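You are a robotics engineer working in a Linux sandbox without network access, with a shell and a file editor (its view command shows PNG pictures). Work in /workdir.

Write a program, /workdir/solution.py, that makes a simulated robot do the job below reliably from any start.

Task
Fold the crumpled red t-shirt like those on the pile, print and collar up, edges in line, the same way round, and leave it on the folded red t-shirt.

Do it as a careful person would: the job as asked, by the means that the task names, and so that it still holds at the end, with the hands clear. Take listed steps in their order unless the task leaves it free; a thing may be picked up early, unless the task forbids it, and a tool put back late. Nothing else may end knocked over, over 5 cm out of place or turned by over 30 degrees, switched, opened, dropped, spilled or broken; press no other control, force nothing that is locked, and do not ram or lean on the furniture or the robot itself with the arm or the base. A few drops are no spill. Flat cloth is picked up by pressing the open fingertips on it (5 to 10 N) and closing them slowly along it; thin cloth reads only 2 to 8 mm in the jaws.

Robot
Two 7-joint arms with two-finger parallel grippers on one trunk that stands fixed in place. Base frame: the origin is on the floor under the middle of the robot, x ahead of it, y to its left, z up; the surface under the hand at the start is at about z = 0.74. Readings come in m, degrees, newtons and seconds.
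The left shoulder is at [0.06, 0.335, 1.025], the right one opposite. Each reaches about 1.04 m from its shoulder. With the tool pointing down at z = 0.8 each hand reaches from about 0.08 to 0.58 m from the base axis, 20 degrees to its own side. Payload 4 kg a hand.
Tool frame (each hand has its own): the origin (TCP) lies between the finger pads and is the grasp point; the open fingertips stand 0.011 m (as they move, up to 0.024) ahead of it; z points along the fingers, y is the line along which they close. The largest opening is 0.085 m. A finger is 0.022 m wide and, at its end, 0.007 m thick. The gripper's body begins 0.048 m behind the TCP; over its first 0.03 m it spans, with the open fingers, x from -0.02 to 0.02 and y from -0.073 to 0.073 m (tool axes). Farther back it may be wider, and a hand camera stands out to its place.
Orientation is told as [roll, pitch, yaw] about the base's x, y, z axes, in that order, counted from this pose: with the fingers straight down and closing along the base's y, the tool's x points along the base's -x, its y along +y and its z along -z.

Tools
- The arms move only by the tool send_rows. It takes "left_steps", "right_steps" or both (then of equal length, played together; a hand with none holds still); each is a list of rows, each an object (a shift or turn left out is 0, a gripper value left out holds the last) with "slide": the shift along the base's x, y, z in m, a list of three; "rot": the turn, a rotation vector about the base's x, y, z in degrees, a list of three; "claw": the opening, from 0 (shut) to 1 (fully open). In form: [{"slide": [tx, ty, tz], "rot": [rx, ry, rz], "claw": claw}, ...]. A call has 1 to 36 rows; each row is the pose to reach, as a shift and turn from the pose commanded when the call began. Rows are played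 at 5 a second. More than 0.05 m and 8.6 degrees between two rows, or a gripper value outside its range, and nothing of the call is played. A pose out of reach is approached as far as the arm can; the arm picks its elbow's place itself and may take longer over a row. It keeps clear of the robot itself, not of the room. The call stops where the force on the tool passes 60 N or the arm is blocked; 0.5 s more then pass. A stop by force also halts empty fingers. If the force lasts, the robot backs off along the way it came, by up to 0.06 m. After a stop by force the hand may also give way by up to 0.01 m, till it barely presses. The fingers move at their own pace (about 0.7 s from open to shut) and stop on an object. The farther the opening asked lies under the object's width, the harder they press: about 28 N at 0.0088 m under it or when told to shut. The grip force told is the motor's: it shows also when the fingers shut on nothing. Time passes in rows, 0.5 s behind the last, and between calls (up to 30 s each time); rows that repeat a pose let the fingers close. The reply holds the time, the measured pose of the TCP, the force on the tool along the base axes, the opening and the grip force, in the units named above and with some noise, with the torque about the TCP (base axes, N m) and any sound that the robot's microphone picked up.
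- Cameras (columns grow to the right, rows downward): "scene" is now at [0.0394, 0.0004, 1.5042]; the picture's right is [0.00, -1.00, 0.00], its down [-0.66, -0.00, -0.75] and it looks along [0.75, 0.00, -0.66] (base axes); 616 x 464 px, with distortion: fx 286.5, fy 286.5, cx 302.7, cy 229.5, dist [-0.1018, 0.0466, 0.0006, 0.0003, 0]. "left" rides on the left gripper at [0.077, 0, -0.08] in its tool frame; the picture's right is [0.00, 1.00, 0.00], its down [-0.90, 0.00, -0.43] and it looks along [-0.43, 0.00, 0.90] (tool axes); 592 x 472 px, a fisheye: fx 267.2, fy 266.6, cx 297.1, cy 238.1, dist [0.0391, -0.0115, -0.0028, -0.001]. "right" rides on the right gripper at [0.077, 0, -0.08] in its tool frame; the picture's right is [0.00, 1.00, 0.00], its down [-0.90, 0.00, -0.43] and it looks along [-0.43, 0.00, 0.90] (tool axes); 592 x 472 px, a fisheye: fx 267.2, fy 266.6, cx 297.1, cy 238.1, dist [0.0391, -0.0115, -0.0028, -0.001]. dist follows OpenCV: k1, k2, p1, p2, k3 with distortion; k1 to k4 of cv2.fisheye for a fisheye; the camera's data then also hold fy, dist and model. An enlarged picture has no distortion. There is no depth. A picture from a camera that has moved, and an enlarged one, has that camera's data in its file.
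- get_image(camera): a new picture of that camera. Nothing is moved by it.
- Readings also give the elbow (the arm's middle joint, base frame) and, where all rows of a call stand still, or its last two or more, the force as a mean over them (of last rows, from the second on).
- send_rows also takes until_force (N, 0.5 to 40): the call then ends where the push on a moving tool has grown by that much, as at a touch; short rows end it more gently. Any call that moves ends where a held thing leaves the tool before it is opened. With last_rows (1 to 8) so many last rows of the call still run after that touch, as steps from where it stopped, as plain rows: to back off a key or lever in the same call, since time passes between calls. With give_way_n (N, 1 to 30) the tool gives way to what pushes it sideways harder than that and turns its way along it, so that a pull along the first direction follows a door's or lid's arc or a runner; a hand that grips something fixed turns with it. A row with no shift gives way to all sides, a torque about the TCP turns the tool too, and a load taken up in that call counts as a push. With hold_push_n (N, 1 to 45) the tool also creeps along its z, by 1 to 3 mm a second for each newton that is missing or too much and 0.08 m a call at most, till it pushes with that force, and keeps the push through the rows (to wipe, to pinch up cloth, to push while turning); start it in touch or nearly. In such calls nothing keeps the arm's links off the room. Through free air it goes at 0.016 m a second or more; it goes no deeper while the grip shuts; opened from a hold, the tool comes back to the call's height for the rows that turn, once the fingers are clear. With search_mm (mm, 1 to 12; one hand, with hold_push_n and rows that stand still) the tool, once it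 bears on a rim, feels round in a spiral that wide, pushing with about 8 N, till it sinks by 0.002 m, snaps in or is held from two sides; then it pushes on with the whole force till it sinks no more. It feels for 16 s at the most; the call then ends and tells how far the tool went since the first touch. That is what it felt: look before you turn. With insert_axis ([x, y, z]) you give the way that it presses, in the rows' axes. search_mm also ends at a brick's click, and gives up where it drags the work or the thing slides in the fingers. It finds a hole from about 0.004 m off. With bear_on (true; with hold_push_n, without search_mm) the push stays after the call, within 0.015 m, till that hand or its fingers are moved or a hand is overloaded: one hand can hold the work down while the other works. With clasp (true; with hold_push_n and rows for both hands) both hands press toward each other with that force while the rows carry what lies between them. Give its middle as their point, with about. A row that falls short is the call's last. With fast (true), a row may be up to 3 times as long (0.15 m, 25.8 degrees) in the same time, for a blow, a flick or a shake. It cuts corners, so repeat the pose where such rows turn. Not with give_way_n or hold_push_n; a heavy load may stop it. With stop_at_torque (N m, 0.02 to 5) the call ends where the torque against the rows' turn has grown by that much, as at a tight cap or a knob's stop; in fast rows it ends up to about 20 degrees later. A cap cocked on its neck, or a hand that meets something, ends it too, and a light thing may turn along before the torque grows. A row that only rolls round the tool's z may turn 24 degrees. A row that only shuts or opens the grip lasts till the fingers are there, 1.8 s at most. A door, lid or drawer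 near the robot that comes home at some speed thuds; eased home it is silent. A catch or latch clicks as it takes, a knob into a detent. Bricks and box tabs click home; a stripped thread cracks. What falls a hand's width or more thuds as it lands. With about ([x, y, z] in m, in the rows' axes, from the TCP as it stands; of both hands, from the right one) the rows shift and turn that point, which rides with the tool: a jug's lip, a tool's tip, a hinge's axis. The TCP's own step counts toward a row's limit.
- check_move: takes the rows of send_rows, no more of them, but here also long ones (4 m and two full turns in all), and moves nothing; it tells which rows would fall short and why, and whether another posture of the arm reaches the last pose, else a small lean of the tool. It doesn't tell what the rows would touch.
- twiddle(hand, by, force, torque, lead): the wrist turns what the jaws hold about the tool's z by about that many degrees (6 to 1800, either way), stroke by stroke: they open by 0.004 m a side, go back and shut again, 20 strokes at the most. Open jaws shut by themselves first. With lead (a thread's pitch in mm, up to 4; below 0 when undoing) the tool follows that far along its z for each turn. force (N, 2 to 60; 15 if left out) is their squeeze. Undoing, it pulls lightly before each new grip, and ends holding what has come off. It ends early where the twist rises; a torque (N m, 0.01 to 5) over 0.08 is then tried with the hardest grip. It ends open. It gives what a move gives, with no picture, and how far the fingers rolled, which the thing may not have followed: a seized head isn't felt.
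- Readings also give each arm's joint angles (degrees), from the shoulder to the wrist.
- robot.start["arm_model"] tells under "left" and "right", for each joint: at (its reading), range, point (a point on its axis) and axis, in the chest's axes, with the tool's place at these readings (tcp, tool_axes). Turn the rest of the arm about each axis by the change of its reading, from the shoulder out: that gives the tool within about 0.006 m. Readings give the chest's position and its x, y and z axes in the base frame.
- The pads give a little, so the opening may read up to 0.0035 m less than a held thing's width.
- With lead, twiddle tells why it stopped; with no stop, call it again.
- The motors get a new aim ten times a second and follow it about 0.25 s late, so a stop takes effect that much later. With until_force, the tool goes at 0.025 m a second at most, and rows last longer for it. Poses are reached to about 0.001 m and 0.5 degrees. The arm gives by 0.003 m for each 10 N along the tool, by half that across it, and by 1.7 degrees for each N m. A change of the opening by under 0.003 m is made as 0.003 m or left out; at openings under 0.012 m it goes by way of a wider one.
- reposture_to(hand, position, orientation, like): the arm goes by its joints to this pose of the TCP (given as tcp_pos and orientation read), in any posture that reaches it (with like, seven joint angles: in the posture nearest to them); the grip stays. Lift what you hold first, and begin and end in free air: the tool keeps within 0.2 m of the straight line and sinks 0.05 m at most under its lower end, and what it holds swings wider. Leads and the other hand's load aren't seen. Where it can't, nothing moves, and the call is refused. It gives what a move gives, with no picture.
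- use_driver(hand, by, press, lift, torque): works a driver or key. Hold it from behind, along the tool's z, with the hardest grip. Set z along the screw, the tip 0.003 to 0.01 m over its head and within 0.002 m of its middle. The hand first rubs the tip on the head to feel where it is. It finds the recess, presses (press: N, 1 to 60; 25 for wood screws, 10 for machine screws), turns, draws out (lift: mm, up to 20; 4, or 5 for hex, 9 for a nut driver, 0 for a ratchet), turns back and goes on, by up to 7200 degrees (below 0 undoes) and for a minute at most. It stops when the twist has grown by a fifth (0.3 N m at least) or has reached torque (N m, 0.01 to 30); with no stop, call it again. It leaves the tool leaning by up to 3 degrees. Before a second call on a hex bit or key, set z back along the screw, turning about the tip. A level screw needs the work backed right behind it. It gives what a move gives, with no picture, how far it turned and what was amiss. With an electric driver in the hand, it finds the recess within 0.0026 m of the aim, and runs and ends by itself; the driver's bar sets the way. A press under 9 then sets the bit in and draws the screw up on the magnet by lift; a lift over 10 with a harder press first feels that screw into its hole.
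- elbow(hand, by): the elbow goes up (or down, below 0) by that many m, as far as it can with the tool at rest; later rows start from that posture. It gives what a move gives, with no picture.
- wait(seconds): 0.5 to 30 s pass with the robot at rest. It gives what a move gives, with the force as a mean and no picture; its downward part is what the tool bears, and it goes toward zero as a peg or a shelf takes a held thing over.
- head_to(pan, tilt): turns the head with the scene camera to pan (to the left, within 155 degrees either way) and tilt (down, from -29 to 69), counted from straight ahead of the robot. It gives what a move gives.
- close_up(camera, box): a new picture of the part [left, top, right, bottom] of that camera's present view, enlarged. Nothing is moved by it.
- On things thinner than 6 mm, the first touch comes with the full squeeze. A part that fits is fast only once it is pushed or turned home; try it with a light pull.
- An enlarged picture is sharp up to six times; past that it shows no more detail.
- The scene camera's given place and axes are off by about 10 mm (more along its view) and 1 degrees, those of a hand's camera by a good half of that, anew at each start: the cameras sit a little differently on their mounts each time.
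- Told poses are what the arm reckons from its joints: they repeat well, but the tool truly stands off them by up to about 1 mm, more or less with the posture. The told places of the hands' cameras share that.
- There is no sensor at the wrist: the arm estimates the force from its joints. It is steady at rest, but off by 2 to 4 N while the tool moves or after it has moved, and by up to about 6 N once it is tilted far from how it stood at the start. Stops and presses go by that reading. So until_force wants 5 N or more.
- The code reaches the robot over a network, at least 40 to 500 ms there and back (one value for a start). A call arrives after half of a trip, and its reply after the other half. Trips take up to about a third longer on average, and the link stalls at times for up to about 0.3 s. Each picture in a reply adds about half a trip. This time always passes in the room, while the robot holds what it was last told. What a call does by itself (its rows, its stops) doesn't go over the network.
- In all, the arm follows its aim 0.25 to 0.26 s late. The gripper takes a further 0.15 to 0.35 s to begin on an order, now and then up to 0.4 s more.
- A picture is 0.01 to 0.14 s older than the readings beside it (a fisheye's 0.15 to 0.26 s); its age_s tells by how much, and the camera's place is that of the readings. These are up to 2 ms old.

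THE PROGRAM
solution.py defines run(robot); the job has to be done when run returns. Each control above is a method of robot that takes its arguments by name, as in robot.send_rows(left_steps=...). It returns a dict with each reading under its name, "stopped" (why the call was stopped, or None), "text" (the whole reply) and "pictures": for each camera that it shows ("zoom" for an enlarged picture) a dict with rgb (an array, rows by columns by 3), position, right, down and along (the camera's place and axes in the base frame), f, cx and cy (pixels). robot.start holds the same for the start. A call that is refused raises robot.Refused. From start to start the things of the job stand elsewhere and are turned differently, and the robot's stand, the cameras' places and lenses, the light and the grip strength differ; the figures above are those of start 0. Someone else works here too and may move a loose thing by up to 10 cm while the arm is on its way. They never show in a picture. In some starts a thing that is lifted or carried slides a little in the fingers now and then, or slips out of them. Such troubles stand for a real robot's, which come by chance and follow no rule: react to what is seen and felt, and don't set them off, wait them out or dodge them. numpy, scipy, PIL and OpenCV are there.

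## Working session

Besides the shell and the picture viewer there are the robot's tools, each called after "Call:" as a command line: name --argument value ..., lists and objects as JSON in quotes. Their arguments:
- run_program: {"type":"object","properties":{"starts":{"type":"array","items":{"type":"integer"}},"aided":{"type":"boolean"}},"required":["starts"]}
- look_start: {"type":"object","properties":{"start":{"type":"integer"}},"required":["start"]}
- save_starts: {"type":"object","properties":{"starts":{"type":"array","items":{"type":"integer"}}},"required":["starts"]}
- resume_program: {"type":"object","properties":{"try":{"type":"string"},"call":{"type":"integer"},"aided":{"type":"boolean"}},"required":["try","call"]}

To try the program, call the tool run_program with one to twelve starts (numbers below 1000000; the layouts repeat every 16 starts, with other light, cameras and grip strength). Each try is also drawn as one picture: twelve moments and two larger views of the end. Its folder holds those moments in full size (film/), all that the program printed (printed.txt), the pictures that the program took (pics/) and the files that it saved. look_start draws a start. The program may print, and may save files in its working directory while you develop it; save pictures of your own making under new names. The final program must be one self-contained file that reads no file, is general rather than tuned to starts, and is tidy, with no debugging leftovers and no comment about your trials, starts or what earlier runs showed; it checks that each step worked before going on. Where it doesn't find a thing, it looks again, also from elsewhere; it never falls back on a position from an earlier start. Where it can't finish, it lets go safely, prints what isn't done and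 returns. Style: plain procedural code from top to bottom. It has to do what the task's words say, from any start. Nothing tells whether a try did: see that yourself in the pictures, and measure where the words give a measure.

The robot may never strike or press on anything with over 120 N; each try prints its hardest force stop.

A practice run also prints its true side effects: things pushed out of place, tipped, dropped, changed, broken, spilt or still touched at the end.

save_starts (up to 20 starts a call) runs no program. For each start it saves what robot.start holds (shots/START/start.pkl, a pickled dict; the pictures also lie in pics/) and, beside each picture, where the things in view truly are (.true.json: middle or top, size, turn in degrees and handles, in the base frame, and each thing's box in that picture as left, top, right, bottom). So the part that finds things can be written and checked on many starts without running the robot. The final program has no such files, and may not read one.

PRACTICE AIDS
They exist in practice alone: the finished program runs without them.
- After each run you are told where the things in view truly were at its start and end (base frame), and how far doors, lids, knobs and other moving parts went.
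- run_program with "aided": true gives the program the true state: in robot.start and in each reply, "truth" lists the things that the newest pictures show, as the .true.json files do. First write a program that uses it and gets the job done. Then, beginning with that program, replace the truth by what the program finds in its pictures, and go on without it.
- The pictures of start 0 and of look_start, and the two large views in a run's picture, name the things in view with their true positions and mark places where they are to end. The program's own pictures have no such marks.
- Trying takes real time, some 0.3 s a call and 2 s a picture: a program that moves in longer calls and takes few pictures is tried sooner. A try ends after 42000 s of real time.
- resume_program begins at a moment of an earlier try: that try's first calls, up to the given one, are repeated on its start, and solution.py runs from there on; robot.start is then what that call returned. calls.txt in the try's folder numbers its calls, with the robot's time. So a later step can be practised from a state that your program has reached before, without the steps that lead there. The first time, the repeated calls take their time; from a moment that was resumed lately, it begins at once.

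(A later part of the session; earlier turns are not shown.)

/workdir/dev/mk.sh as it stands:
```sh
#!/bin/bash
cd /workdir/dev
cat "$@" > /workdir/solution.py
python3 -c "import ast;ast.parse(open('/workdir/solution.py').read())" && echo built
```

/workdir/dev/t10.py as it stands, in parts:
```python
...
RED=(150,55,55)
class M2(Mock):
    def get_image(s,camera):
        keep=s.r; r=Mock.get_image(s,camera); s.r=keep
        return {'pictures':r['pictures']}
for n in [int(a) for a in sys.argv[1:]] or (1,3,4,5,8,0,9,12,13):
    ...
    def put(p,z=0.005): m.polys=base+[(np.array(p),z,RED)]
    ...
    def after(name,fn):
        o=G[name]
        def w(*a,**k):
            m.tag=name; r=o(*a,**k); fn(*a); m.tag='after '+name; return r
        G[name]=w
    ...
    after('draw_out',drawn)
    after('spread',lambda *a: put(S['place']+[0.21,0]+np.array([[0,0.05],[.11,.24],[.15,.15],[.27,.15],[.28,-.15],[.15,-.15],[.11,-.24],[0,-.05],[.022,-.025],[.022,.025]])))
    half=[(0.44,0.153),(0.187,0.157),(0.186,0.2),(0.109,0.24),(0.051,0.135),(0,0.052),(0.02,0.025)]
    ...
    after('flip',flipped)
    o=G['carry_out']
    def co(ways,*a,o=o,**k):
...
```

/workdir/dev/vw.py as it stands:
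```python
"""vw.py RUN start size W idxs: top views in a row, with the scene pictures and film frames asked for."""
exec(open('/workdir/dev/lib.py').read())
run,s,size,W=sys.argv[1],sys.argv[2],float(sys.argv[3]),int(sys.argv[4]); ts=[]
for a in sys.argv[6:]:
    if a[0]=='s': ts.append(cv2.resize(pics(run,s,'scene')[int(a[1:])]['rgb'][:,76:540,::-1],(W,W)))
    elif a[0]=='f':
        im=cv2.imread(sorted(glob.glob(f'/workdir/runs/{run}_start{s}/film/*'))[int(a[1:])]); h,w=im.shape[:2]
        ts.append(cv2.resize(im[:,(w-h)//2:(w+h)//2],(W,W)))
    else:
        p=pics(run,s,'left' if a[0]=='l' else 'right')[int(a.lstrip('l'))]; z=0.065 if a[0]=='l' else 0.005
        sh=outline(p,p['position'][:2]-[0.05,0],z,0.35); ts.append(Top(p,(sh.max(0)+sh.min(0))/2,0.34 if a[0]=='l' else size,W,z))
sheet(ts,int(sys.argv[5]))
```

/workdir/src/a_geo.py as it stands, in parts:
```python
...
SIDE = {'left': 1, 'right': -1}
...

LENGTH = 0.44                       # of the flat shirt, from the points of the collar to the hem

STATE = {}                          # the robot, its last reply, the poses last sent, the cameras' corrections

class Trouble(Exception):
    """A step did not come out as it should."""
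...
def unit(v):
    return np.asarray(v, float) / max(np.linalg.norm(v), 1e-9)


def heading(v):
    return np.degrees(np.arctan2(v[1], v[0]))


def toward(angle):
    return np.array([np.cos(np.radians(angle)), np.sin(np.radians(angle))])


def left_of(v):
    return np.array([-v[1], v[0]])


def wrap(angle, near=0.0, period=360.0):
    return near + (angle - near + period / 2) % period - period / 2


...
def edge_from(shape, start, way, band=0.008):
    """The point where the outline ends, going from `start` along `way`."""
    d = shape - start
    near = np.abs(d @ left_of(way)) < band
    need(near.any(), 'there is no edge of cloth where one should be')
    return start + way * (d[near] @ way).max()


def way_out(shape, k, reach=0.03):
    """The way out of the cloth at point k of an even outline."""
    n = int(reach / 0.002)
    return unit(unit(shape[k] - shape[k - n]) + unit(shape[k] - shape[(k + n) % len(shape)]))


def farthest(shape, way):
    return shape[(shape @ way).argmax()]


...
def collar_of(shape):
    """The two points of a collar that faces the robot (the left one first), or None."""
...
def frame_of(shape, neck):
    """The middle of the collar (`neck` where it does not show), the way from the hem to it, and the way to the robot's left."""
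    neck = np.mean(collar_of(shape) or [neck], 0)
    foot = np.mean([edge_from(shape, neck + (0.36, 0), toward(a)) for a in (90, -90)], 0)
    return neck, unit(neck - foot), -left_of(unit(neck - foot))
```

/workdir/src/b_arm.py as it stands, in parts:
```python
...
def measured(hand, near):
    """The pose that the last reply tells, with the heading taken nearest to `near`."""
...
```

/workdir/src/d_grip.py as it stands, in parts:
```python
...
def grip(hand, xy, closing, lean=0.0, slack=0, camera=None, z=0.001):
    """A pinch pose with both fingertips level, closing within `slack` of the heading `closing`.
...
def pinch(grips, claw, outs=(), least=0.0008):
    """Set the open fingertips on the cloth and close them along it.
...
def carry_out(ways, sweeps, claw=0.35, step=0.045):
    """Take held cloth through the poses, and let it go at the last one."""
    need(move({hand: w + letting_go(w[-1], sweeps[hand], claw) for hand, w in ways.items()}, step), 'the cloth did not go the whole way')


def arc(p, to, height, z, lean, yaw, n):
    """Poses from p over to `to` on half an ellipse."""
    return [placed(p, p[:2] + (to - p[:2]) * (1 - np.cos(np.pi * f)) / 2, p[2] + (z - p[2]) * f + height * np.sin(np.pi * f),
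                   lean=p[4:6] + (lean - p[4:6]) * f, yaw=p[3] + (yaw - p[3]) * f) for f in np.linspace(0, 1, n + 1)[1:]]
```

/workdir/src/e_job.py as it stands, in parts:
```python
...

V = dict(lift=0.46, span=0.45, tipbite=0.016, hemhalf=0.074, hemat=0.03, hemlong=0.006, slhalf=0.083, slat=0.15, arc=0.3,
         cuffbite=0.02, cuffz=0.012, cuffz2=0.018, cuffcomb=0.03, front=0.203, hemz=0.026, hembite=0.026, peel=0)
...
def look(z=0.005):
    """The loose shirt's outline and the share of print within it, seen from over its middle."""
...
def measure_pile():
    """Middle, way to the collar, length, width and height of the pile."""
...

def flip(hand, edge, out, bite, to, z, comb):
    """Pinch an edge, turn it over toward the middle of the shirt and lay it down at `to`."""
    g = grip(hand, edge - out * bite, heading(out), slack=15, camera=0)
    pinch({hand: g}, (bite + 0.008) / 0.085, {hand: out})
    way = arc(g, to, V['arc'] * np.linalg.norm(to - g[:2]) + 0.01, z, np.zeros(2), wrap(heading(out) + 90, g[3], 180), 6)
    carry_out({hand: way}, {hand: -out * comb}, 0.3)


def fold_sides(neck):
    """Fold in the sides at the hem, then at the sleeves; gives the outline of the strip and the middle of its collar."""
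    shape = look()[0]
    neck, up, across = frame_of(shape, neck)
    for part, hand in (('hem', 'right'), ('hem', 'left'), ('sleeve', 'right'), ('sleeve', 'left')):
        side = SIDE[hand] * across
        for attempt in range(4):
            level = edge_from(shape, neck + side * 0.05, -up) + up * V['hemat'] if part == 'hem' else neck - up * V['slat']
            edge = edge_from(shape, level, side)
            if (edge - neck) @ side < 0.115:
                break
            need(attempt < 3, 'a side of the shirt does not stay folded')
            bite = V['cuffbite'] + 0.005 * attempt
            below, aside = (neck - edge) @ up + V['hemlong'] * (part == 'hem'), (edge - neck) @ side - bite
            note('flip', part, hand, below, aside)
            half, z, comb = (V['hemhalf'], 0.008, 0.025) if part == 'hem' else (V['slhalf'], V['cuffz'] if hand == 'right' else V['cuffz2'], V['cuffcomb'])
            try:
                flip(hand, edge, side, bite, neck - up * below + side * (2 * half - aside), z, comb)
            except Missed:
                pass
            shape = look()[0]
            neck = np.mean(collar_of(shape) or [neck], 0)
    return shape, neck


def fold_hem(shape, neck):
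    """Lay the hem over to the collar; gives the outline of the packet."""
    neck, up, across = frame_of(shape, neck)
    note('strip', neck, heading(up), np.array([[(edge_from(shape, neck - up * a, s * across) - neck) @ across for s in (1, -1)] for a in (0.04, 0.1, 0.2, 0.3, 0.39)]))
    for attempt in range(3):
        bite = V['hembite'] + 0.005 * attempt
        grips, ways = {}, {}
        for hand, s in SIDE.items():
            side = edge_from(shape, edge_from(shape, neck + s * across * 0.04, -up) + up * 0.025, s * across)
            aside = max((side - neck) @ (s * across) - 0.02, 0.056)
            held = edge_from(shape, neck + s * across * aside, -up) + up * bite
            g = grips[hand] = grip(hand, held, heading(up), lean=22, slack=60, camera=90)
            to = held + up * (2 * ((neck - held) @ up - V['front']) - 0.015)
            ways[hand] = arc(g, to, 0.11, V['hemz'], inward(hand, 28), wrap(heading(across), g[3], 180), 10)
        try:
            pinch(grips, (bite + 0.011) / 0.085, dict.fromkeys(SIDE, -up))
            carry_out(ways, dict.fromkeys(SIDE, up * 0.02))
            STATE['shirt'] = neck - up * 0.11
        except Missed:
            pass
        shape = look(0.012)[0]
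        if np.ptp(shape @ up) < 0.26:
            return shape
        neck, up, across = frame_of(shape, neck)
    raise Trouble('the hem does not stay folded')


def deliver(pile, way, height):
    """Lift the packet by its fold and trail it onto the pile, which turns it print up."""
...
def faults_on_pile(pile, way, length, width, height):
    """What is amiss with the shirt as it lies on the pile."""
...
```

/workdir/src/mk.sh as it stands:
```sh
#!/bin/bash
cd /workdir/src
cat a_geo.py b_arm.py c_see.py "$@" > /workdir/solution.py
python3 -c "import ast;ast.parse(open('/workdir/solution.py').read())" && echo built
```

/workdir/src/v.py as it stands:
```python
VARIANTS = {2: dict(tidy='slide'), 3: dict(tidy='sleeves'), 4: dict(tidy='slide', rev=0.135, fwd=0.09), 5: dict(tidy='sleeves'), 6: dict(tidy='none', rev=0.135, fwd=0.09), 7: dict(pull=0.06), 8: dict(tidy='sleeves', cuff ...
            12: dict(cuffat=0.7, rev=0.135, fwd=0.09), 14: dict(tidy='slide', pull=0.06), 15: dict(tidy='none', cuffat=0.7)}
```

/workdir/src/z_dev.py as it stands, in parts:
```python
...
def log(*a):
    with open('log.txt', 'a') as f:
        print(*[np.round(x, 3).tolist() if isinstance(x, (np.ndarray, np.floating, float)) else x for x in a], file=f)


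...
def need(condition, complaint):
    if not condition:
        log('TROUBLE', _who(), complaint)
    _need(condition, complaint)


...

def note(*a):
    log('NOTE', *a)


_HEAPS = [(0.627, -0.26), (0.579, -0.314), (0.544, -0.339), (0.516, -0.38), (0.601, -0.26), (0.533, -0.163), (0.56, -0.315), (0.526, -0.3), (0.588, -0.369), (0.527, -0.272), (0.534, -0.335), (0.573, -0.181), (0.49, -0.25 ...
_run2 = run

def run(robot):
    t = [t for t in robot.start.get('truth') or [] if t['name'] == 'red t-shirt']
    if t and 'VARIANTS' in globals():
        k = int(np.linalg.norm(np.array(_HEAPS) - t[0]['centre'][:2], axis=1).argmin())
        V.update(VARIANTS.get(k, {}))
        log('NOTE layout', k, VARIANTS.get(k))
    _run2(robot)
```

View /tmp/m.png

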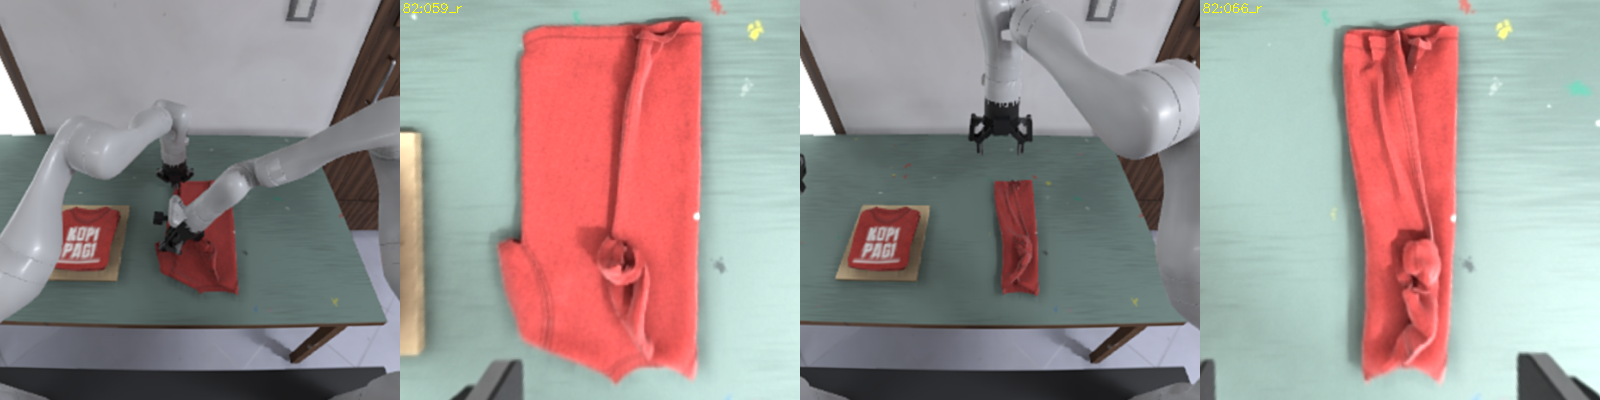

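```bash
cd /workdir/src; cp x_e.py ../dev/x_twohand.py; python3 - <<'EOF'
s=open('e_job.py').read()
a=s.index("def fold_sides("); b=s.index("def fold_hem")
s=s[:a]+'''def side_edge(shape, neck, up, side, part):
    """The point of a side's edge at the sleeve, or just above the corner of the hem."""
    if part == 'sleeve':
        return edge_from(shape, neck - up * V['slat'], side)
    return edge_from(shape, farthest(shape, side - 1.5 * up) + up * V['hemat'] - side * 0.03, side)


def fold_sides(neck):
    """Fold in each side at the sleeve and at the hem; gives the outline of the strip and the middle of its collar."""
    shape = flat = look()[0]
    neck, up, across = frame_of(shape, neck)
    flat_neck = neck
    for part, hand in V['order']:
        side = SIDE[hand] * across
        below, aside = (side_edge(flat, flat_neck, up, side, part) - flat_neck) @ np.c_[-up, side]
        half, z, comb = (V['hemhalf'], 0.008, 0.025) if part == 'hem' else (V['slhalf'], V['cuffz'] if hand == 'right' else V['cuffz2'], V['cuffcomb'])
        for attempt in range(4):
            edge = side_edge(shape, neck, up, side, part)
            if (edge - neck) @ side < 0.105 and attempt:
                break
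            need(attempt < 3, 'a side of the shirt does not stay folded')
            bite = V['cuffbite'] + 0.005 * attempt
            note('flip', part, hand, below, aside, (edge - neck) @ np.c_[-up, side])
            try:
                flip(hand, edge, side, bite, neck - up * (below + V['hemlong'] * (part == 'hem')) + side * (2 * half - aside + bite), z, comb)
            except Missed:
                pass
            shape = look()[0]
            neck = np.mean(collar_of(shape) or [neck], 0)
    return shape, neck


'''+s[b:]
s=s.replace("peel=0)","peel=0,\n         order=(('sleeve', 'right'), ('hem', 'right'), ('sleeve', 'left'), ('hem', 'left')))")
open('e_job.py','w').write(s)
EOF
cat > x_e.py <<'EOF'


def run(robot):
    STATE.update(robot=robot, reply=robot.start, fix={}, place=np.array([0.34, -0.085]), shirt=np.array([0.56, -0.09]), pile=np.array([0.516, 0.32]))
    for hand, s in SIDE.items():
        STATE[hand] = measured(hand, 0)
    STATE['fix'] = dict(left=np.array([-2.487, 6.407, -3.703, -3.571, 3.424, -1.749]) / 1000, right=np.array([-2.917, -0.372, 12.992, 6.728, 1.952, -13.258]) / 1000)
    fold_hem(*fold_sides(STATE['place']))
    pile, way, length, width, height = measure_pile()
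    deliver(pile, way, height)
    faults_on_pile(pile, way, length, width, height)
EOF
./mk.sh d_grip.py e_job.py x_e.py z_dev.py
```

```text
built
```

Call:
resume_program --try "025_start82" --call 32 --aided true

```text
start 82: the program ran to its end; ended at 213 s after 43 calls; force stops 0; side effects: none; picture: runs/028_start82/film.png
truly, at the start (base frame, m): red pile top [0.516, 0.32, 0.794], turned -90.0 degrees; red t-shirt middle [0.543, -0.339, 0.766], its own corners (two of the hem, then the upper outer ends) [[0.545, -0.358, 0.741], [0.583, -0.303, 0.741], [0.606, -0.268, 0.745], [0.505, -0.43, 0.741]], the middle of its top edge [0.648, -0.29, 0.741], 24% lying open; folded red t-shirt middle [0.511, 0.315, 0.783], turned -89.0 degrees; folded red t-shirt middle [0.521, 0.319, 0.762], turned -91.0 degrees; shirt board middle [0.516, 0.32, 0.746], turned -90.0 degrees
truly, at the end (base frame, m): red pile top [0.516, 0.32, 0.794], turned -90.0 degrees; red t-shirt middle [0.503, 0.315, 0.808], its own corners (two of the hem, then the upper outer ends) [[0.599, 0.334, 0.812], [0.601, 0.255, 0.797], [0.516, 0.299, 0.808], [0.514, 0.366, 0.802]], the middle of its top edge [0.606, 0.301, 0.804], 25% lying open; folded red t-shirt middle [0.511, 0.315, 0.783], turned -89.0 degrees; folded red t-shirt middle [0.521, 0.319, 0.762], turned -91.0 degrees; shirt board middle [0.516, 0.32, 0.746], turned -90.0 degrees
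```

```bash
cd /workdir/dev; grep -E "NOTE|TROUBLE|!|Error" ../runs/028_start82/log.txt | cut -c1-220; grep "^   pic" ../runs/028_start82/log.txt | awk '{printf "%s ", $NF}'; python3 vw.py 028 82 0.5 400 3 -6 -5 -4 -3 -1 l-1
```

```text
NOTE flip sleeve right 0.15 0.201 [0.15, 0.201]
NOTE flip hem right 0.399 0.149 [0.352, 0.136]
NOTE flip sleeve left 0.15 0.186 [0.15, 0.194]
NOTE flip hem left 0.395 0.152 [0.383, 0.129]
NOTE strip [0.362, -0.093] -178.363 [[0.085, -0.078], [0.084, -0.078], [0.082, -0.073], [0.08, -0.076], [0.075, -0.077]]
NOTE pile [0.511, 0.318] -0.016 0.22 0.183 0.047 0.031
NOTE packet [0.453, -0.087] -177.284 0.218 0.164
NOTE final [-0.001, 0.004, -0.003, 0.009] print 0.227
0.769 0.772 0.771 0.78 0.779 0.78 0.78 0.78 0.78 0.832 
```

View /tmp/m.png

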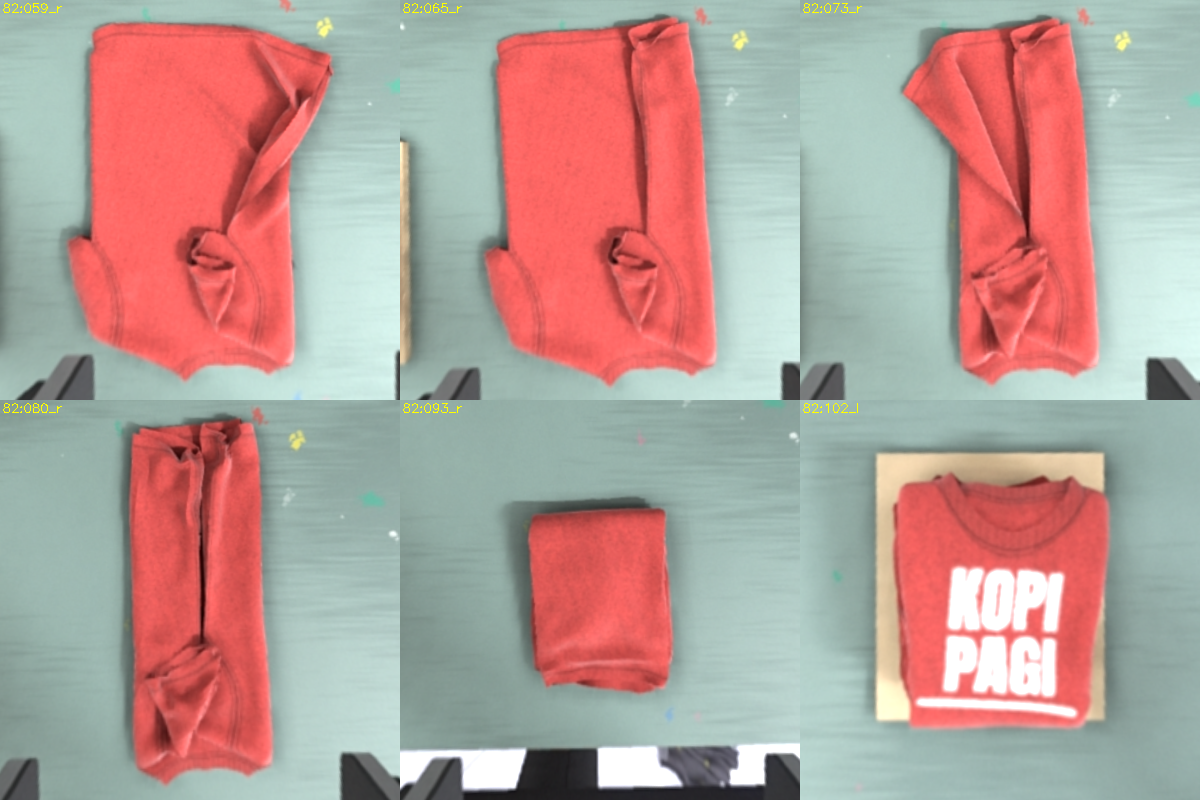

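```bash
cd /workdir/src; python3 - <<'EOF'
s=open('e_job.py').read()
a=s.index("def flip("); b=s.index("def fold_hem")
s=s[:a]+'''def flip(hand, edge, out, bite, to, after, z, comb):
    """Pinch an edge that points `out`, turn it over, and lay it down at `to`, pointing along `after`."""
    g = grip(hand, edge - out * bite, heading(out), slack=20, camera=0)
    pinch({hand: g}, (bite + 0.008) / 0.085, {hand: out})
    to = to - after * bite
    way = arc(g, to, V['arc'] * np.linalg.norm(to - g[:2]) + 0.01, z, np.zeros(2), g[3] + wrap(heading(-after) - heading(out)), 6)
    carry_out({hand: way}, {hand: after * comb}, 0.3)


def fold_sleeve(hand, shape, neck, up, side, deeper):
    """Turn a sleeve over onto the back; tells whether it lay there already."""
    edge = edge_from(shape, neck - up * V['slat'], side)
    aside = (edge - neck) @ side
    note('flip sleeve', hand, aside)
    if aside > 0.112:
        flip(hand, edge, side, V['cuffbite'] + deeper, edge - side * 2 * (aside - V['slhalf']), -side, V['cuffz'] if hand == 'right' else V['cuffz2'], V['cuffcomb'])
    return aside <= 0.112


def fold_corner(hand, shape, neck, up, side, deeper):
    """Turn a corner of the hem over to the middle of the hem; tells whether it lay there already."""
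    lower = (neck - shape) @ up > 0.3
    k = np.where(lower, shape @ (side - 0.3 * up), -np.inf).argmax()
    aside = ((shape[lower] - neck) @ side).max()
    note('flip corner', hand, (shape[k] - neck) @ np.c_[-up, side], wrap(heading(way_out(shape, k)) - heading(side)))
    if aside > 0.105:
        to = edge_from(shape, neck, -up) + side * (2 * V['hemhalf'] - WIDTH / 2) - up * V['hemlong']
        flip(hand, shape[k], way_out(shape, k), V['cornerbite'] + deeper, to, unit(-side - up * 0.7), 0.008, 0.025)
    return aside <= 0.105


def fold_sides(neck):
    """Fold in one side after the other; gives the outline of the strip and the middle of its collar."""
    shape = look()[0]
    for hand in ('right', 'left'):
        neck = np.mean(collar_of(shape) or [neck], 0)
        up = unit(neck - edge_from(shape, neck + (0.36, 0), toward(90)) + (0, WIDTH / 2))
        for fold in (fold_sleeve, fold_corner):
            for attempt in range(4):
                try:
                    if fold(hand, shape, neck, up, -SIDE[hand] * left_of(up), 0.004 * attempt):
                        break
                except Missed:
                    pass
                shape = look()[0]
                neck = np.mean(collar_of(shape) or [neck], 0)
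            else:
                raise Trouble('a side of the shirt does not stay folded')
    return shape, neck


'''+s[b:]
a=s.index("V = dict("); b=s.index("def note")
s=s[:a]+'''V = dict(lift=0.46, span=0.45, tipbite=0.016, hemhalf=0.078, hemlong=0.003, slhalf=0.087, slat=0.15, arc=0.3, cornerbite=0.027,
         cuffbite=0.02, cuffz=0.012, cuffz2=0.018, cuffcomb=0.03, front=0.21, hemz=0.026, hembite=0.026, peel=0)


'''+s[b:]
open('e_job.py','w').write(s)
s=open('a_geo.py').read()
s=s.replace("from the points of the collar to the hem\n","from the points of the collar to the hem\nWIDTH = 0.314                       # of its body\n")
open('a_geo.py','w').write(s)
s=open('z_dev.py').read()
a=s.index("    t = [t for t in robot.start.get('truth')")
s=s[:a]+'''    if 'VARIANTS' in globals():
        k = int(round(sum(robot.start['left_joint angles']) * 10)) % len(VARIANTS)
        V.update(VARIANTS[k])
        log('NOTE variant', VARIANTS[k])
    _run2(robot)
'''
s=s.replace(s[s.index("_HEAPS = "):s.index("_run2 = run")],"")
open('z_dev.py','w').write(s)
open('v.py','w').write("\n\nVARIANTS = [{}, dict(peel=1), dict(slat=0.13), dict(peel=1, slat=0.135)]\n")

s=open('../dev/t10.py').read()
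a=s.index("    after('spread'"); b=s.index("    o=G['carry_out']")
s=s[:a]+'''    after('spread',lambda *a: put(S['place']+[0.03,0]+np.array([[0,0.24],[.06,.22],[.07,.155],[.34,.155],[.35,-.155],[.07,-.155],[.06,-.22],[0,-.24]])))
    half=[(0.44,0.155),(0.187,0.157),(0.186,0.2),(0.109,0.2),(0.051,0.135),(0,0.052),(0.02,0.025)]
    sides={}
    def show(): put(S['place']+np.array(sides[1]+[(a,-b) for a,b in sides[-1][::-1]]),0.003)
    def flat(*a): sides[1]=list(half); sides[-1]=list(half); show()
    after('hang',flat)
    def flipped(hand,*a):
        s=G['SIDE'][hand]
        sides[s]=[(0.44,0.08),(0.385,0.15),(0.29,0.09),(0.02,0.085)]+half[-2:] if len(sides[s])==7 else [(0.44,0.076),(0.02,0.085)]+half[-2:]
        show()
    after('flip',flipped)
'''+s[b:]
s=s.replace("class M2(Mock):","""class M2(Mock):
    def reposture_to(s,hand,position,orientation,like):
        s.r=dict(s.r); s.q[hand],e=kin.ik(hand,np.array(position),Rotation.from_euler('xyz',orientation,degrees=True),like)
        s.r[hand+'_joint angles']=s.q[hand].tolist(); return s.r""")
open('../dev/t10.py','w').write(s)
EOF
./mk.sh d_grip.py e_job.py v.py z_dev.py; cd ../dev; python3 t10.py 0 2 5 7 8 12 14 2>&1 | cut -c1-150; grep -h -E "TROUBLE|Error" /tmp/mk/log*.txt | sort | uniq -c
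```

```text
built
start 0
the shirt lies folded on the pile
  t 153 calls 57
start 2
the shirt lies folded on the pile
  t 150 calls 57
start 5
the shirt lies folded on the pile
  t 150 calls 57
start 7
the shirt lies folded on the pile
  t 149 calls 57
start 8
the shirt lies folded on the pile
  t 151 calls 57
start 12
the shirt lies folded on the pile
  t 151 calls 57
start 14
the shirt lies folded on the pile
  t 152 calls 57
```

Call:
run_program --starts '[96,97,98,99,100,101,103,104,105,108,110,111]'

```text
start 96: the program ran to its end; ended at 181 s after 77 calls; force stops 0; side effects: kids tee is still touched; picture: runs/029_start96/film.png
truly, at the start (base frame, m): red pile top [0.666, 0.37, 0.794], turned -90.0 degrees; red t-shirt middle [0.627, -0.26, 0.766], its own corners (two of the hem, then the upper outer ends) [[0.62, -0.277, 0.741], [0.679, -0.247, 0.741], [0.717, -0.228, 0.745], [0.55, -0.321, 0.741]], the middle of its top edge [0.742, -0.267, 0.741], 24% lying open; folded red t-shirt middle [0.661, 0.365, 0.783], turned -89.0 degrees; folded red t-shirt middle [0.671, 0.369, 0.762], turned -91.0 degrees; shirt board middle [0.666, 0.37, 0.746], turned -90.0 degrees
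truly, at the end (base frame, m): red pile top [0.666, 0.37, 0.794], turned -90.0 degrees; red t-shirt middle [0.799, 0.368, 0.953], its own corners (two of the hem, then the upper outer ends) [[0.789, 0.438, 0.846], [0.781, 0.35, 0.867], [0.807, 0.31, 0.924], [0.781, 0.395, 0.909]], the middle of its top edge [0.823, 0.37, 0.839], 10% lying open; folded red t-shirt middle [0.661, 0.365, 0.783], turned -89.0 degrees; folded red t-shirt middle [0.671, 0.369, 0.762], turned -91.0 degrees; shirt board middle [0.666, 0.37, 0.746], turned -90.0 degrees
CRASH RuntimeError('time cap')

start 97: the program ran to its end; ended at 137 s after 45 calls; force stops 0; side effects: kids tee is still touched; picture: runs/029_start97/film.png
truly, at the start (base frame, m): red pile top [0.516, 0.32, 0.794], turned -90.0 degrees; red t-shirt middle [0.579, -0.314, 0.766], its own corners (two of the hem, then the upper outer ends) [[0.578, -0.333, 0.741], [0.622, -0.283, 0.741], [0.65, -0.25, 0.745], [0.53, -0.399, 0.741]], the middle of its top edge [0.688, -0.278, 0.741], 24% lying open; folded red t-shirt middle [0.511, 0.316, 0.783], turned -89.0 degrees; folded red t-shirt middle [0.521, 0.32, 0.762], turned -91.0 degrees; shirt board middle [0.516, 0.32, 0.746], turned -90.0 degrees
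truly, at the end (base frame, m): red pile top [0.516, 0.32, 0.794], turned -90.0 degrees; red t-shirt middle [0.492, -0.116, 0.758], its own corners (two of the hem, then the upper outer ends) [[0.558, -0.189, 0.742], [0.545, -0.244, 0.742], [0.434, -0.22, 0.741], [0.453, 0.071, 0.775]], the middle of its top edge [0.455, -0.053, 0.742], 35% lying open; folded red t-shirt middle [0.511, 0.316, 0.783], turned -89.0 degrees; folded red t-shirt middle [0.521, 0.32, 0.762], turned -91.0 degrees; shirt board middle [0.516, 0.32, 0.746], turned -90.0 degrees
CRASH RuntimeError('time cap')

start 98: the program ran to its end; ended at 185 s after 66 calls; force stops 0; side effects: none; picture: runs/029_start98/film.png
truly, at the start (base frame, m): red pile top [0.516, 0.32, 0.794], turned -90.0 degrees; red t-shirt middle [0.544, -0.339, 0.766], its own corners (two of the hem, then the upper outer ends) [[0.545, -0.358, 0.741], [0.583, -0.303, 0.741], [0.606, -0.268, 0.745], [0.505, -0.43, 0.741]], the middle of its top edge [0.648, -0.29, 0.741], 24% lying open; folded red t-shirt middle [0.511, 0.316, 0.783], turned -89.0 degrees; folded red t-shirt middle [0.521, 0.32, 0.762], turned -91.0 degrees; shirt board middle [0.516, 0.32, 0.746], turned -90.0 degrees
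truly, at the end (base frame, m): red pile top [0.516, 0.32, 0.794], turned -90.0 degrees; red t-shirt middle [0.481, -0.097, 0.754], its own corners (two of the hem, then the upper outer ends) [[0.389, -0.056, 0.745], [0.383, -0.09, 0.745], [0.451, -0.153, 0.747], [0.502, -0.095, 0.767]], the middle of its top edge [0.376, -0.082, 0.742], 28% lying open; folded red t-shirt middle [0.511, 0.316, 0.783], turned -89.0 degrees; folded red t-shirt middle [0.521, 0.32, 0.762], turned -91.0 degrees; shirt board middle [0.516, 0.32, 0.746], turned -90.0 degrees
CRASH RuntimeError('time cap')

start 99: the program ran to its end; ended at 197 s after 76 calls; force stops 0; side effects: kids tee is still touched; picture: runs/029_start99/film.png
truly, at the start (base frame, m): red pile top [0.516, 0.32, 0.794], turned -90.0 degrees; red t-shirt middle [0.516, -0.38, 0.766], its own corners (two of the hem, then the upper outer ends) [[0.506, -0.396, 0.741], [0.569, -0.373, 0.741], [0.609, -0.359, 0.745], [0.432, -0.431, 0.741]], the middle of its top edge [0.629, -0.401, 0.741], 24% lying open; folded red t-shirt middle [0.511, 0.316, 0.783], turned -89.0 degrees; folded red t-shirt middle [0.521, 0.32, 0.762], turned -91.0 degrees; shirt board middle [0.516, 0.32, 0.746], turned -90.0 degrees
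truly, at the end (base frame, m): red pile top [0.516, 0.32, 0.794], turned -90.0 degrees; red t-shirt middle [0.644, 0.32, 0.953], its own corners (two of the hem, then the upper outer ends) [[0.63, 0.368, 0.86], [0.637, 0.293, 0.866], [0.645, 0.299, 0.896], [0.634, 0.352, 0.96]], the middle of its top edge [0.663, 0.33, 0.833], 8% lying open; folded red t-shirt middle [0.511, 0.316, 0.783], turned -89.0 degrees; folded red t-shirt middle [0.521, 0.32, 0.762], turned -91.0 degrees; shirt board middle [0.516, 0.32, 0.746], turned -90.0 degrees
CRASH RuntimeError('time cap')

start 100: the program ran to its end; ended at 187 s after 76 calls; force stops 0; side effects: kids tee is still touched; picture: runs/029_start100/film.png
truly, at the start (base frame, m): red pile top [0.565, 0.365, 0.794], turned -91.0 degrees; red t-shirt middle [0.601, -0.26, 0.766], its own corners (two of the hem, then the upper outer ends) [[0.597, -0.279, 0.741], [0.649, -0.237, 0.741], [0.682, -0.21, 0.745], [0.538, -0.336, 0.741]], the middle of its top edge [0.715, -0.243, 0.741], 24% lying open; folded red t-shirt middle [0.559, 0.36, 0.783], turned -90.0 degrees; folded red t-shirt middle [0.569, 0.363, 0.762], turned -93.0 degrees; shirt board middle [0.565, 0.365, 0.746], turned -91.0 degrees
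truly, at the end (base frame, m): red pile top [0.565, 0.365, 0.794], turned -91.0 degrees; red t-shirt middle [0.511, -0.064, 0.753], its own corners (two of the hem, then the upper outer ends) [[0.432, -0.034, 0.747], [0.401, -0.08, 0.744], [0.517, -0.089, 0.76], [0.507, -0.022, 0.762]], the middle of its top edge [0.401, -0.057, 0.742], 25% lying open; folded red t-shirt middle [0.559, 0.36, 0.783], turned -90.0 degrees; folded red t-shirt middle [0.569, 0.363, 0.762], turned -93.0 degrees; shirt board middle [0.565, 0.365, 0.746], turned -91.0 degrees
CRASH RuntimeError('time cap')

start 101: the program ran to its end; ended at 205 s after 77 calls; force stops 0; side effects: kids tee is still touched; picture: runs/029_start101/film.png
truly, at the start (base frame, m): red pile top [0.516, 0.52, 0.794], turned -90.0 degrees; red t-shirt middle [0.533, -0.163, 0.766], its own corners (two of the hem, then the upper outer ends) [[0.531, -0.182, 0.741], [0.578, -0.134, 0.741], [0.608, -0.104, 0.745], [0.479, -0.245, 0.741]], the middle of its top edge [0.644, -0.133, 0.741], 24% lying open; folded red t-shirt middle [0.511, 0.516, 0.783], turned -89.0 degrees; folded red t-shirt middle [0.521, 0.52, 0.762], turned -91.0 degrees; shirt board middle [0.516, 0.52, 0.746], turned -90.0 degrees
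truly, at the end (base frame, m): red pile top [0.516, 0.52, 0.794], turned -90.0 degrees; red t-shirt middle [0.649, 0.519, 0.954], its own corners (two of the hem, then the upper outer ends) [[0.64, 0.553, 0.856], [0.664, 0.49, 0.863], [0.649, 0.501, 0.939], [0.635, 0.551, 0.947]], the middle of its top edge [0.691, 0.503, 0.841], 8% lying open; folded red t-shirt middle [0.511, 0.516, 0.783], turned -89.0 degrees; folded red t-shirt middle [0.521, 0.52, 0.762], turned -91.0 degrees; shirt board middle [0.516, 0.52, 0.746], turned -90.0 degrees
CRASH RuntimeError('time cap')

start 103: the program ran to its end; ended at 141 s after 69 calls; force stops 0; side effects: none; picture: runs/029_start103/film.png
truly, at the start (base frame, m): red pile top [0.566, 0.37, 0.794], turned -90.0 degrees; red t-shirt middle [0.526, -0.299, 0.766], its own corners (two of the hem, then the upper outer ends) [[0.524, -0.318, 0.741], [0.572, -0.272, 0.741], [0.602, -0.243, 0.745], [0.469, -0.38, 0.741]], the middle of its top edge [0.638, -0.273, 0.741], 24% lying open; folded red t-shirt middle [0.561, 0.366, 0.783], turned -89.0 degrees; folded red t-shirt middle [0.571, 0.37, 0.762], turned -91.0 degrees; shirt board middle [0.566, 0.37, 0.746], turned -90.0 degrees
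truly, at the end (base frame, m): red pile top [0.566, 0.37, 0.794], turned -90.0 degrees; red t-shirt middle [0.59, 0.147, 0.759], its own corners (two of the hem, then the upper outer ends) [[0.653, 0.359, 0.8], [0.604, 0.267, 0.813], [0.624, 0.003, 0.753], [0.444, 0.204, 0.756]], the middle of its top edge [0.522, -0.013, 0.746], 48% lying open; folded red t-shirt middle [0.561, 0.366, 0.783], turned -89.0 degrees; folded red t-shirt middle [0.571, 0.37, 0.762], turned -91.0 degrees; shirt board middle [0.566, 0.37, 0.746], turned -90.0 degrees
not done: the pile and the loose shirt are not both to be seen

start 104: the program ran to its end; ended at 159 s after 65 calls; force stops 0; side effects: none; picture: runs/029_start104/film.png
truly, at the start (base frame, m): red pile top [0.615, 0.34, 0.794], turned -98.0 degrees; red t-shirt middle [0.588, -0.369, 0.766], its own corners (two of the hem, then the upper outer ends) [[0.582, -0.387, 0.741], [0.639, -0.352, 0.741], [0.674, -0.33, 0.745], [0.516, -0.437, 0.741]], the middle of its top edge [0.703, -0.367, 0.741], 24% lying open; folded red t-shirt middle [0.609, 0.337, 0.783], turned -97.0 degrees; folded red t-shirt middle [0.619, 0.333, 0.762], turned -99.0 degrees; shirt board middle [0.615, 0.34, 0.746], turned -98.0 degrees
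truly, at the end (base frame, m): red pile top [0.615, 0.34, 0.794], turned -98.0 degrees; red t-shirt middle [0.524, -0.1, 0.753], its own corners (two of the hem, then the upper outer ends) [[0.398, -0.059, 0.754], [0.417, -0.146, 0.742], [0.532, -0.12, 0.751], [0.524, -0.097, 0.773]], the middle of its top edge [0.424, -0.117, 0.742], 26% lying open; folded red t-shirt middle [0.609, 0.337, 0.783], turned -97.0 degrees
CRASH RuntimeError('time cap')

start 105: the program ran to its end; ended at 194 s after 77 calls; force stops 0; side effects: kids tee is still touched; picture: runs/029_start105/film.png
truly, at the start (base frame, m): red pile top [0.515, 0.288, 0.794], turned -93.0 degrees; red t-shirt middle [0.527, -0.272, 0.766], its own corners (two of the hem, then the upper outer ends) [[0.524, -0.29, 0.741], [0.575, -0.247, 0.741], [0.607, -0.22, 0.745], [0.466, -0.349, 0.741]], the middle of its top edge [0.641, -0.252, 0.741], 24% lying open; folded red t-shirt middle [0.51, 0.284, 0.783], turned -92.0 degrees; folded red t-shirt middle [0.52, 0.285, 0.762], turned -94.0 degrees; shirt board middle [0.515, 0.288, 0.746], turned -93.0 degrees
truly, at the end (base frame, m): red pile top [0.515, 0.288, 0.794], turned -93.0 degrees; red t-shirt middle [0.498, -0.135, 0.751], its own corners (two of the hem, then the upper outer ends) [[0.372, -0.102, 0.745], [0.388, -0.177, 0.751], [0.49, -0.117, 0.758], [0.494, -0.162, 0.763]], the middle of its top edge [0.4, -0.153, 0.742], 25% lying open; folded red t-shirt middle [0.51, 0.284, 0.783], turned -92.0 degrees; folded red t-shirt middle [0.52, 0.285, 0.762], turned -94.0 degrees; shirt board middle [0.515, 0.288, 0.746], turned -93.0 degrees
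CRASH RuntimeError('time cap')

start 108: the program ran to its end; ended at 181 s after 76 calls; force stops 0; side effects: kids tee is still touched; picture: runs/029_start108/film.png
truly, at the start (base frame, m): red pile top [0.466, 0.37, 0.794], turned -90.0 degrees; red t-shirt middle [0.49, -0.259, 0.766], its own corners (two of the hem, then the upper outer ends) [[0.485, -0.277, 0.741], [0.54, -0.24, 0.741], [0.575, -0.216, 0.745], [0.42, -0.328, 0.741]], the middle of its top edge [0.605, -0.253, 0.741], 24% lying open; folded red t-shirt middle [0.461, 0.365, 0.783], turned -89.0 degrees; folded red t-shirt middle [0.471, 0.37, 0.762], turned -91.0 degrees; shirt board middle [0.466, 0.37, 0.746], turned -90.0 degrees
truly, at the end (base frame, m): red pile top [0.466, 0.37, 0.794], turned -90.0 degrees; red t-shirt middle [0.505, -0.017, 0.754], its own corners (two of the hem, then the upper outer ends) [[0.418, 0.003, 0.744], [0.42, -0.029, 0.744], [0.454, -0.014, 0.748], [0.508, 0.0, 0.76]], the middle of its top edge [0.394, -0.018, 0.742], 23% lying open; folded red t-shirt middle [0.461, 0.365, 0.783], turned -89.0 degrees; folded red t-shirt middle [0.471, 0.37, 0.762], turned -91.0 degrees; shirt board middle [0.466, 0.37, 0.746], turned -90.0 degrees
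CRASH RuntimeError('time cap')

start 110: the program ran to its end; ended at 196 s after 70 calls; force stops 0; side effects: kids tee is still touched; picture: runs/029_start110/film.png
truly, at the start (base frame, m): red pile top [0.516, 0.292, 0.794], turned -95.0 degrees; red t-shirt middle [0.548, -0.3, 0.766], its own corners (two of the hem, then the upper outer ends) [[0.544, -0.319, 0.741], [0.596, -0.278, 0.741], [0.629, -0.251, 0.745], [0.484, -0.375, 0.741]], the middle of its top edge [0.662, -0.285, 0.741], 24% lying open; folded red t-shirt middle [0.51, 0.288, 0.783], turned -94.0 degrees; folded red t-shirt middle [0.52, 0.287, 0.762], turned -97.0 degrees; shirt board middle [0.516, 0.292, 0.746], turned -95.0 degrees
truly, at the end (base frame, m): red pile top [0.516, 0.292, 0.794], turned -95.0 degrees; red t-shirt middle [0.601, -0.121, 0.749], its own corners (two of the hem, then the upper outer ends) [[0.818, -0.134, 0.758], [0.809, -0.141, 0.762], [0.532, -0.096, 0.761], [0.5, -0.148, 0.776]], the middle of its top edge [0.403, -0.108, 0.742], 48% lying open
CRASH RuntimeError('time cap')

start 111: the program ran to its end; ended at 199 s after 77 calls; force stops 0; side effects: kids tee is still touched; picture: runs/029_start111/film.png
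truly, at the start (base frame, m): red pile top [0.516, 0.42, 0.794], turned -90.0 degrees; red t-shirt middle [0.502, -0.209, 0.766], its own corners (two of the hem, then the upper outer ends) [[0.493, -0.225, 0.741], [0.555, -0.2, 0.741], [0.594, -0.183, 0.745], [0.42, -0.264, 0.741]], the middle of its top edge [0.616, -0.225, 0.741], 24% lying open; folded red t-shirt middle [0.511, 0.415, 0.783], turned -89.0 degrees; folded red t-shirt middle [0.521, 0.419, 0.762], turned -91.0 degrees; shirt board middle [0.516, 0.42, 0.746], turned -90.0 degrees
truly, at the end (base frame, m): red pile top [0.516, 0.42, 0.794], turned -90.0 degrees; red t-shirt middle [0.646, 0.423, 0.959], its own corners (two of the hem, then the upper outer ends) [[0.632, 0.49, 0.865], [0.629, 0.402, 0.87], [0.642, 0.437, 0.922], [0.648, 0.374, 0.914]], the middle of its top edge [0.672, 0.422, 0.843], 9% lying open; folded red t-shirt middle [0.511, 0.415, 0.783], turned -89.0 degrees; folded red t-shirt middle [0.521, 0.419, 0.762], turned -91.0 degrees; shirt board middle [0.516, 0.42, 0.746], turned -90.0 degrees
CRASH RuntimeError('time cap')
```

```bash
cd /workdir/runs; cat > ../dev/rep.sh <<'EOF'
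#!/bin/bash
for d in $(ls -d /workdir/runs/$1_* | sort -t t -k3 -n); do echo "== ${d##*start}"; grep -E "NOTE (${2:-variant|flat|strip|packet|final})|TROUBLE|Error|refused|stopped|  ! " $d/log.txt | sed -e 's/NOTE //' | cut -c1-190 | awk '!seen[$0]++' | head -${3:-14}; grep "NOTE state" $d/log.txt | tail -1 | cut -c6-100; done
EOF
chmod +x ../dev/rep.sh; ../dev/rep.sh 029
```

```text
== 96
variant {}
TROUBLE missed hang<lay_flat
flat [0.46, -0.041] -179.634 [0.429, 0.428, 0.431] [0.318, 0.319, 0.323] [0.197, 0.194] area 0.137
strip [0.463, -0.052] -174.385 [[0.073, -0.092], [0.075, -0.091], [0.075, -0.088], [0.082, -0.084], [0.083, -0.079]]
packet [0.568, -0.044] -174.824 0.208 0.18
    raise RuntimeError('time cap')
RuntimeError: time cap
state ['draw', 'spread', 'hang'] wide True hem True collar True print 0.0
== 97
variant {'peel': 1, 'slat': 0.135}
flat [0.368, -0.103] 178.865 [0.414, 0.416, 0.42] [0.307, 0.309, 0.311] [0.16, 0.234] area 0.128
flat [0.375, -0.107] -179.633 [0.42, 0.414, 0.408] [0.311, 0.311, 0.311] [0.224, 0.194] area 0.13
flat [0.384, -0.123] -178.105 [0.417, 0.413, 0.411] [0.31, 0.31, 0.313] [0.179, 0.192] area 0.125
    raise RuntimeError('time cap')
RuntimeError: time cap
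state ['draw'] wide True hem False collar False print 0.0
== 98
variant {'peel': 1}
flat [0.344, -0.089] 179.712 [0.438, 0.444, 0.445] [0.32, 0.321, 0.321] [0.229, 0.18] area 0.14
strip [0.372, -0.08] 172.109 [[0.093, -0.107], [0.089, -0.117], [0.086, -0.093], [0.084, -0.09], [0.079, -0.079]]
    raise RuntimeError('time cap')
RuntimeError: time cap
state ['draw', 'spread', 'hang'] wide True hem True collar True print 0.0
== 99
variant {}
flat [0.363, -0.102] -179.972 [0.425, 0.425, 0.427] [0.315, 0.313, 0.312] [0.195, 0.191] area 0.134
strip [0.37, -0.09] 176.179 [[0.082, -0.089], [0.079, -0.089], [0.075, -0.091], [0.083, -0.091], [0.079, -0.082]]
packet [0.476, -0.097] 174.783 0.211 0.182
    raise RuntimeError('time cap')
RuntimeError: time cap
state ['draw', 'spread', 'hang'] wide True hem True collar True print 0.0
== 100
variant {}
flat [0.36, -0.069] 179.911 [0.426, 0.427, 0.43] [0.32, 0.319, 0.317] [0.194, 0.197] area 0.136
strip [0.384, -0.058] 175.126 [[0.083, -0.085], [0.083, -0.086], [0.082, -0.086], [0.083, -0.087], [0.079, -0.08]]
packet [0.49, -0.065] 175.405 0.213 0.176
    raise RuntimeError('time cap')
RuntimeError: time cap
state ['draw', 'spread', 'hang'] wide True hem True collar True print 0.0
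== 101
variant {}
flat [0.348, 0.052] 178.19 [0.428, 0.436, 0.44] [0.318, 0.317, 0.316] [0.199, 0.197] area 0.138
strip [0.368, 0.053] 178.451 [[0.083, -0.082], [0.083, -0.085], [0.084, -0.089], [0.085, -0.088], [0.079, -0.081]]
packet [0.477, 0.052] 177.464 0.208 0.183
    raise RuntimeError('time cap')
RuntimeError: time cap
state ['draw', 'spread', 'hang'] wide True hem True collar True print 0.0
== 103
variant {'peel': 1, 'slat': 0.135}
flat [0.378, -0.038] 179.625 [0.404, 0.401, 0.407] [0.305, 0.31, 0.315] [0.179, 0.165] area 0.12
flat [0.373, -0.043] -179.058 [0.417, 0.41, 0.411] [0.319, 0.317, 0.314] [0.218, 0.18] area 0.131
TROUBLE contour_near<look<lay_flat the shirt is not where it was looked for
state ['draw', 'spread', 'hang', 'hang'] wide True hem True collar True print 0.0
== 104
variant {}
flat [0.401, -0.078] 178.59 [0.416, 0.416, 0.421] [0.313, 0.312, 0.313] [0.19, 0.197] area 0.13
flat [0.403, -0.098] -178.123 [0.424, 0.421, 0.418] [0.316, 0.317, 0.32] [0.202, 0.197] area 0.134
strip [0.415, -0.117] -172.018 [[0.086, -0.083], [0.085, -0.082], [0.084, -0.085], [0.088, -0.088], [0.089, -0.089]]
    raise RuntimeError('time cap')
RuntimeError: time cap
state ['draw', 'spread', 'hang', 'hang'] wide True hem True collar True print 0.0
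== 105
variant {'peel': 1, 'slat': 0.135}
flat [0.363, -0.134] 179.804 [0.423, 0.419, 0.419] [0.305, 0.311, 0.314] [0.165, 0.164] area 0.122
flat [0.369, -0.136] -179.913 [0.424, 0.423, 0.42] [0.314, 0.315, 0.316] [0.22, 0.224] area 0.136
strip [0.378, -0.154] -172.696 [[0.079, -0.087], [0.082, -0.089], [0.083, -0.094], [0.088, -0.096], [0.095, -0.085]]
packet [0.472, -0.139] -171.807 0.215 0.188
    raise RuntimeError('time cap')
RuntimeError: time cap
state ['draw', 'spread', 'hang', 'hang'] wide True hem True collar True print 0.0
== 108
variant {'peel': 1, 'slat': 0.135}
flat [0.356, -0.031] 179.543 [0.429, 0.427, 0.427] [0.319, 0.32, 0.319] [0.222, 0.201] area 0.136
strip [0.375, -0.01] 174.984 [[0.087, -0.086], [0.083, -0.086], [0.081, -0.086], [0.078, -0.083], [0.077, -0.073]]
packet [0.483, -0.016] 173.202 0.209 0.183
    raise RuntimeError('time cap')
RuntimeError: time cap
state ['draw', 'spread', 'hang'] wide True hem True collar True print 0.0
== 110
variant {'peel': 1, 'slat': 0.135}
flat [0.354, -0.115] -178.091 [0.435, 0.432, 0.429] [0.314, 0.314, 0.314] [0.238, 0.161] area 0.135
flat [0.361, -0.117] -177.837 [0.428, 0.431, 0.425] [0.318, 0.315, 0.314] [0.25, 0.235] area 0.143
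strip [0.392, -0.105] 175.664 [[0.091, -0.086], [0.09, -0.086], [0.088, -0.084], [0.077, -0.082], [0.075, -0.074]]
    raise RuntimeError('time cap')
RuntimeError: time cap
state ['draw', 'spread', 'hang', 'hang'] wide True hem True collar True print 0.0
== 111
variant {'peel': 1, 'slat': 0.135}
flat [0.37, -0.003] 176.719 [0.409, 0.419, 0.427] [0.31, 0.309, 0.313] [0.219, 0.223] area 0.131
strip [0.39, -0.003] 176.884 [[0.079, -0.089], [0.082, -0.09], [0.084, -0.088], [0.085, -0.086], [0.085, -0.08]]
packet [0.492, -0.007] 176.345 0.206 0.182
    raise RuntimeError('time cap')
RuntimeError: time cap
state ['draw', 'spread', 'hang'] wide True hem True collar True print 0.0
```

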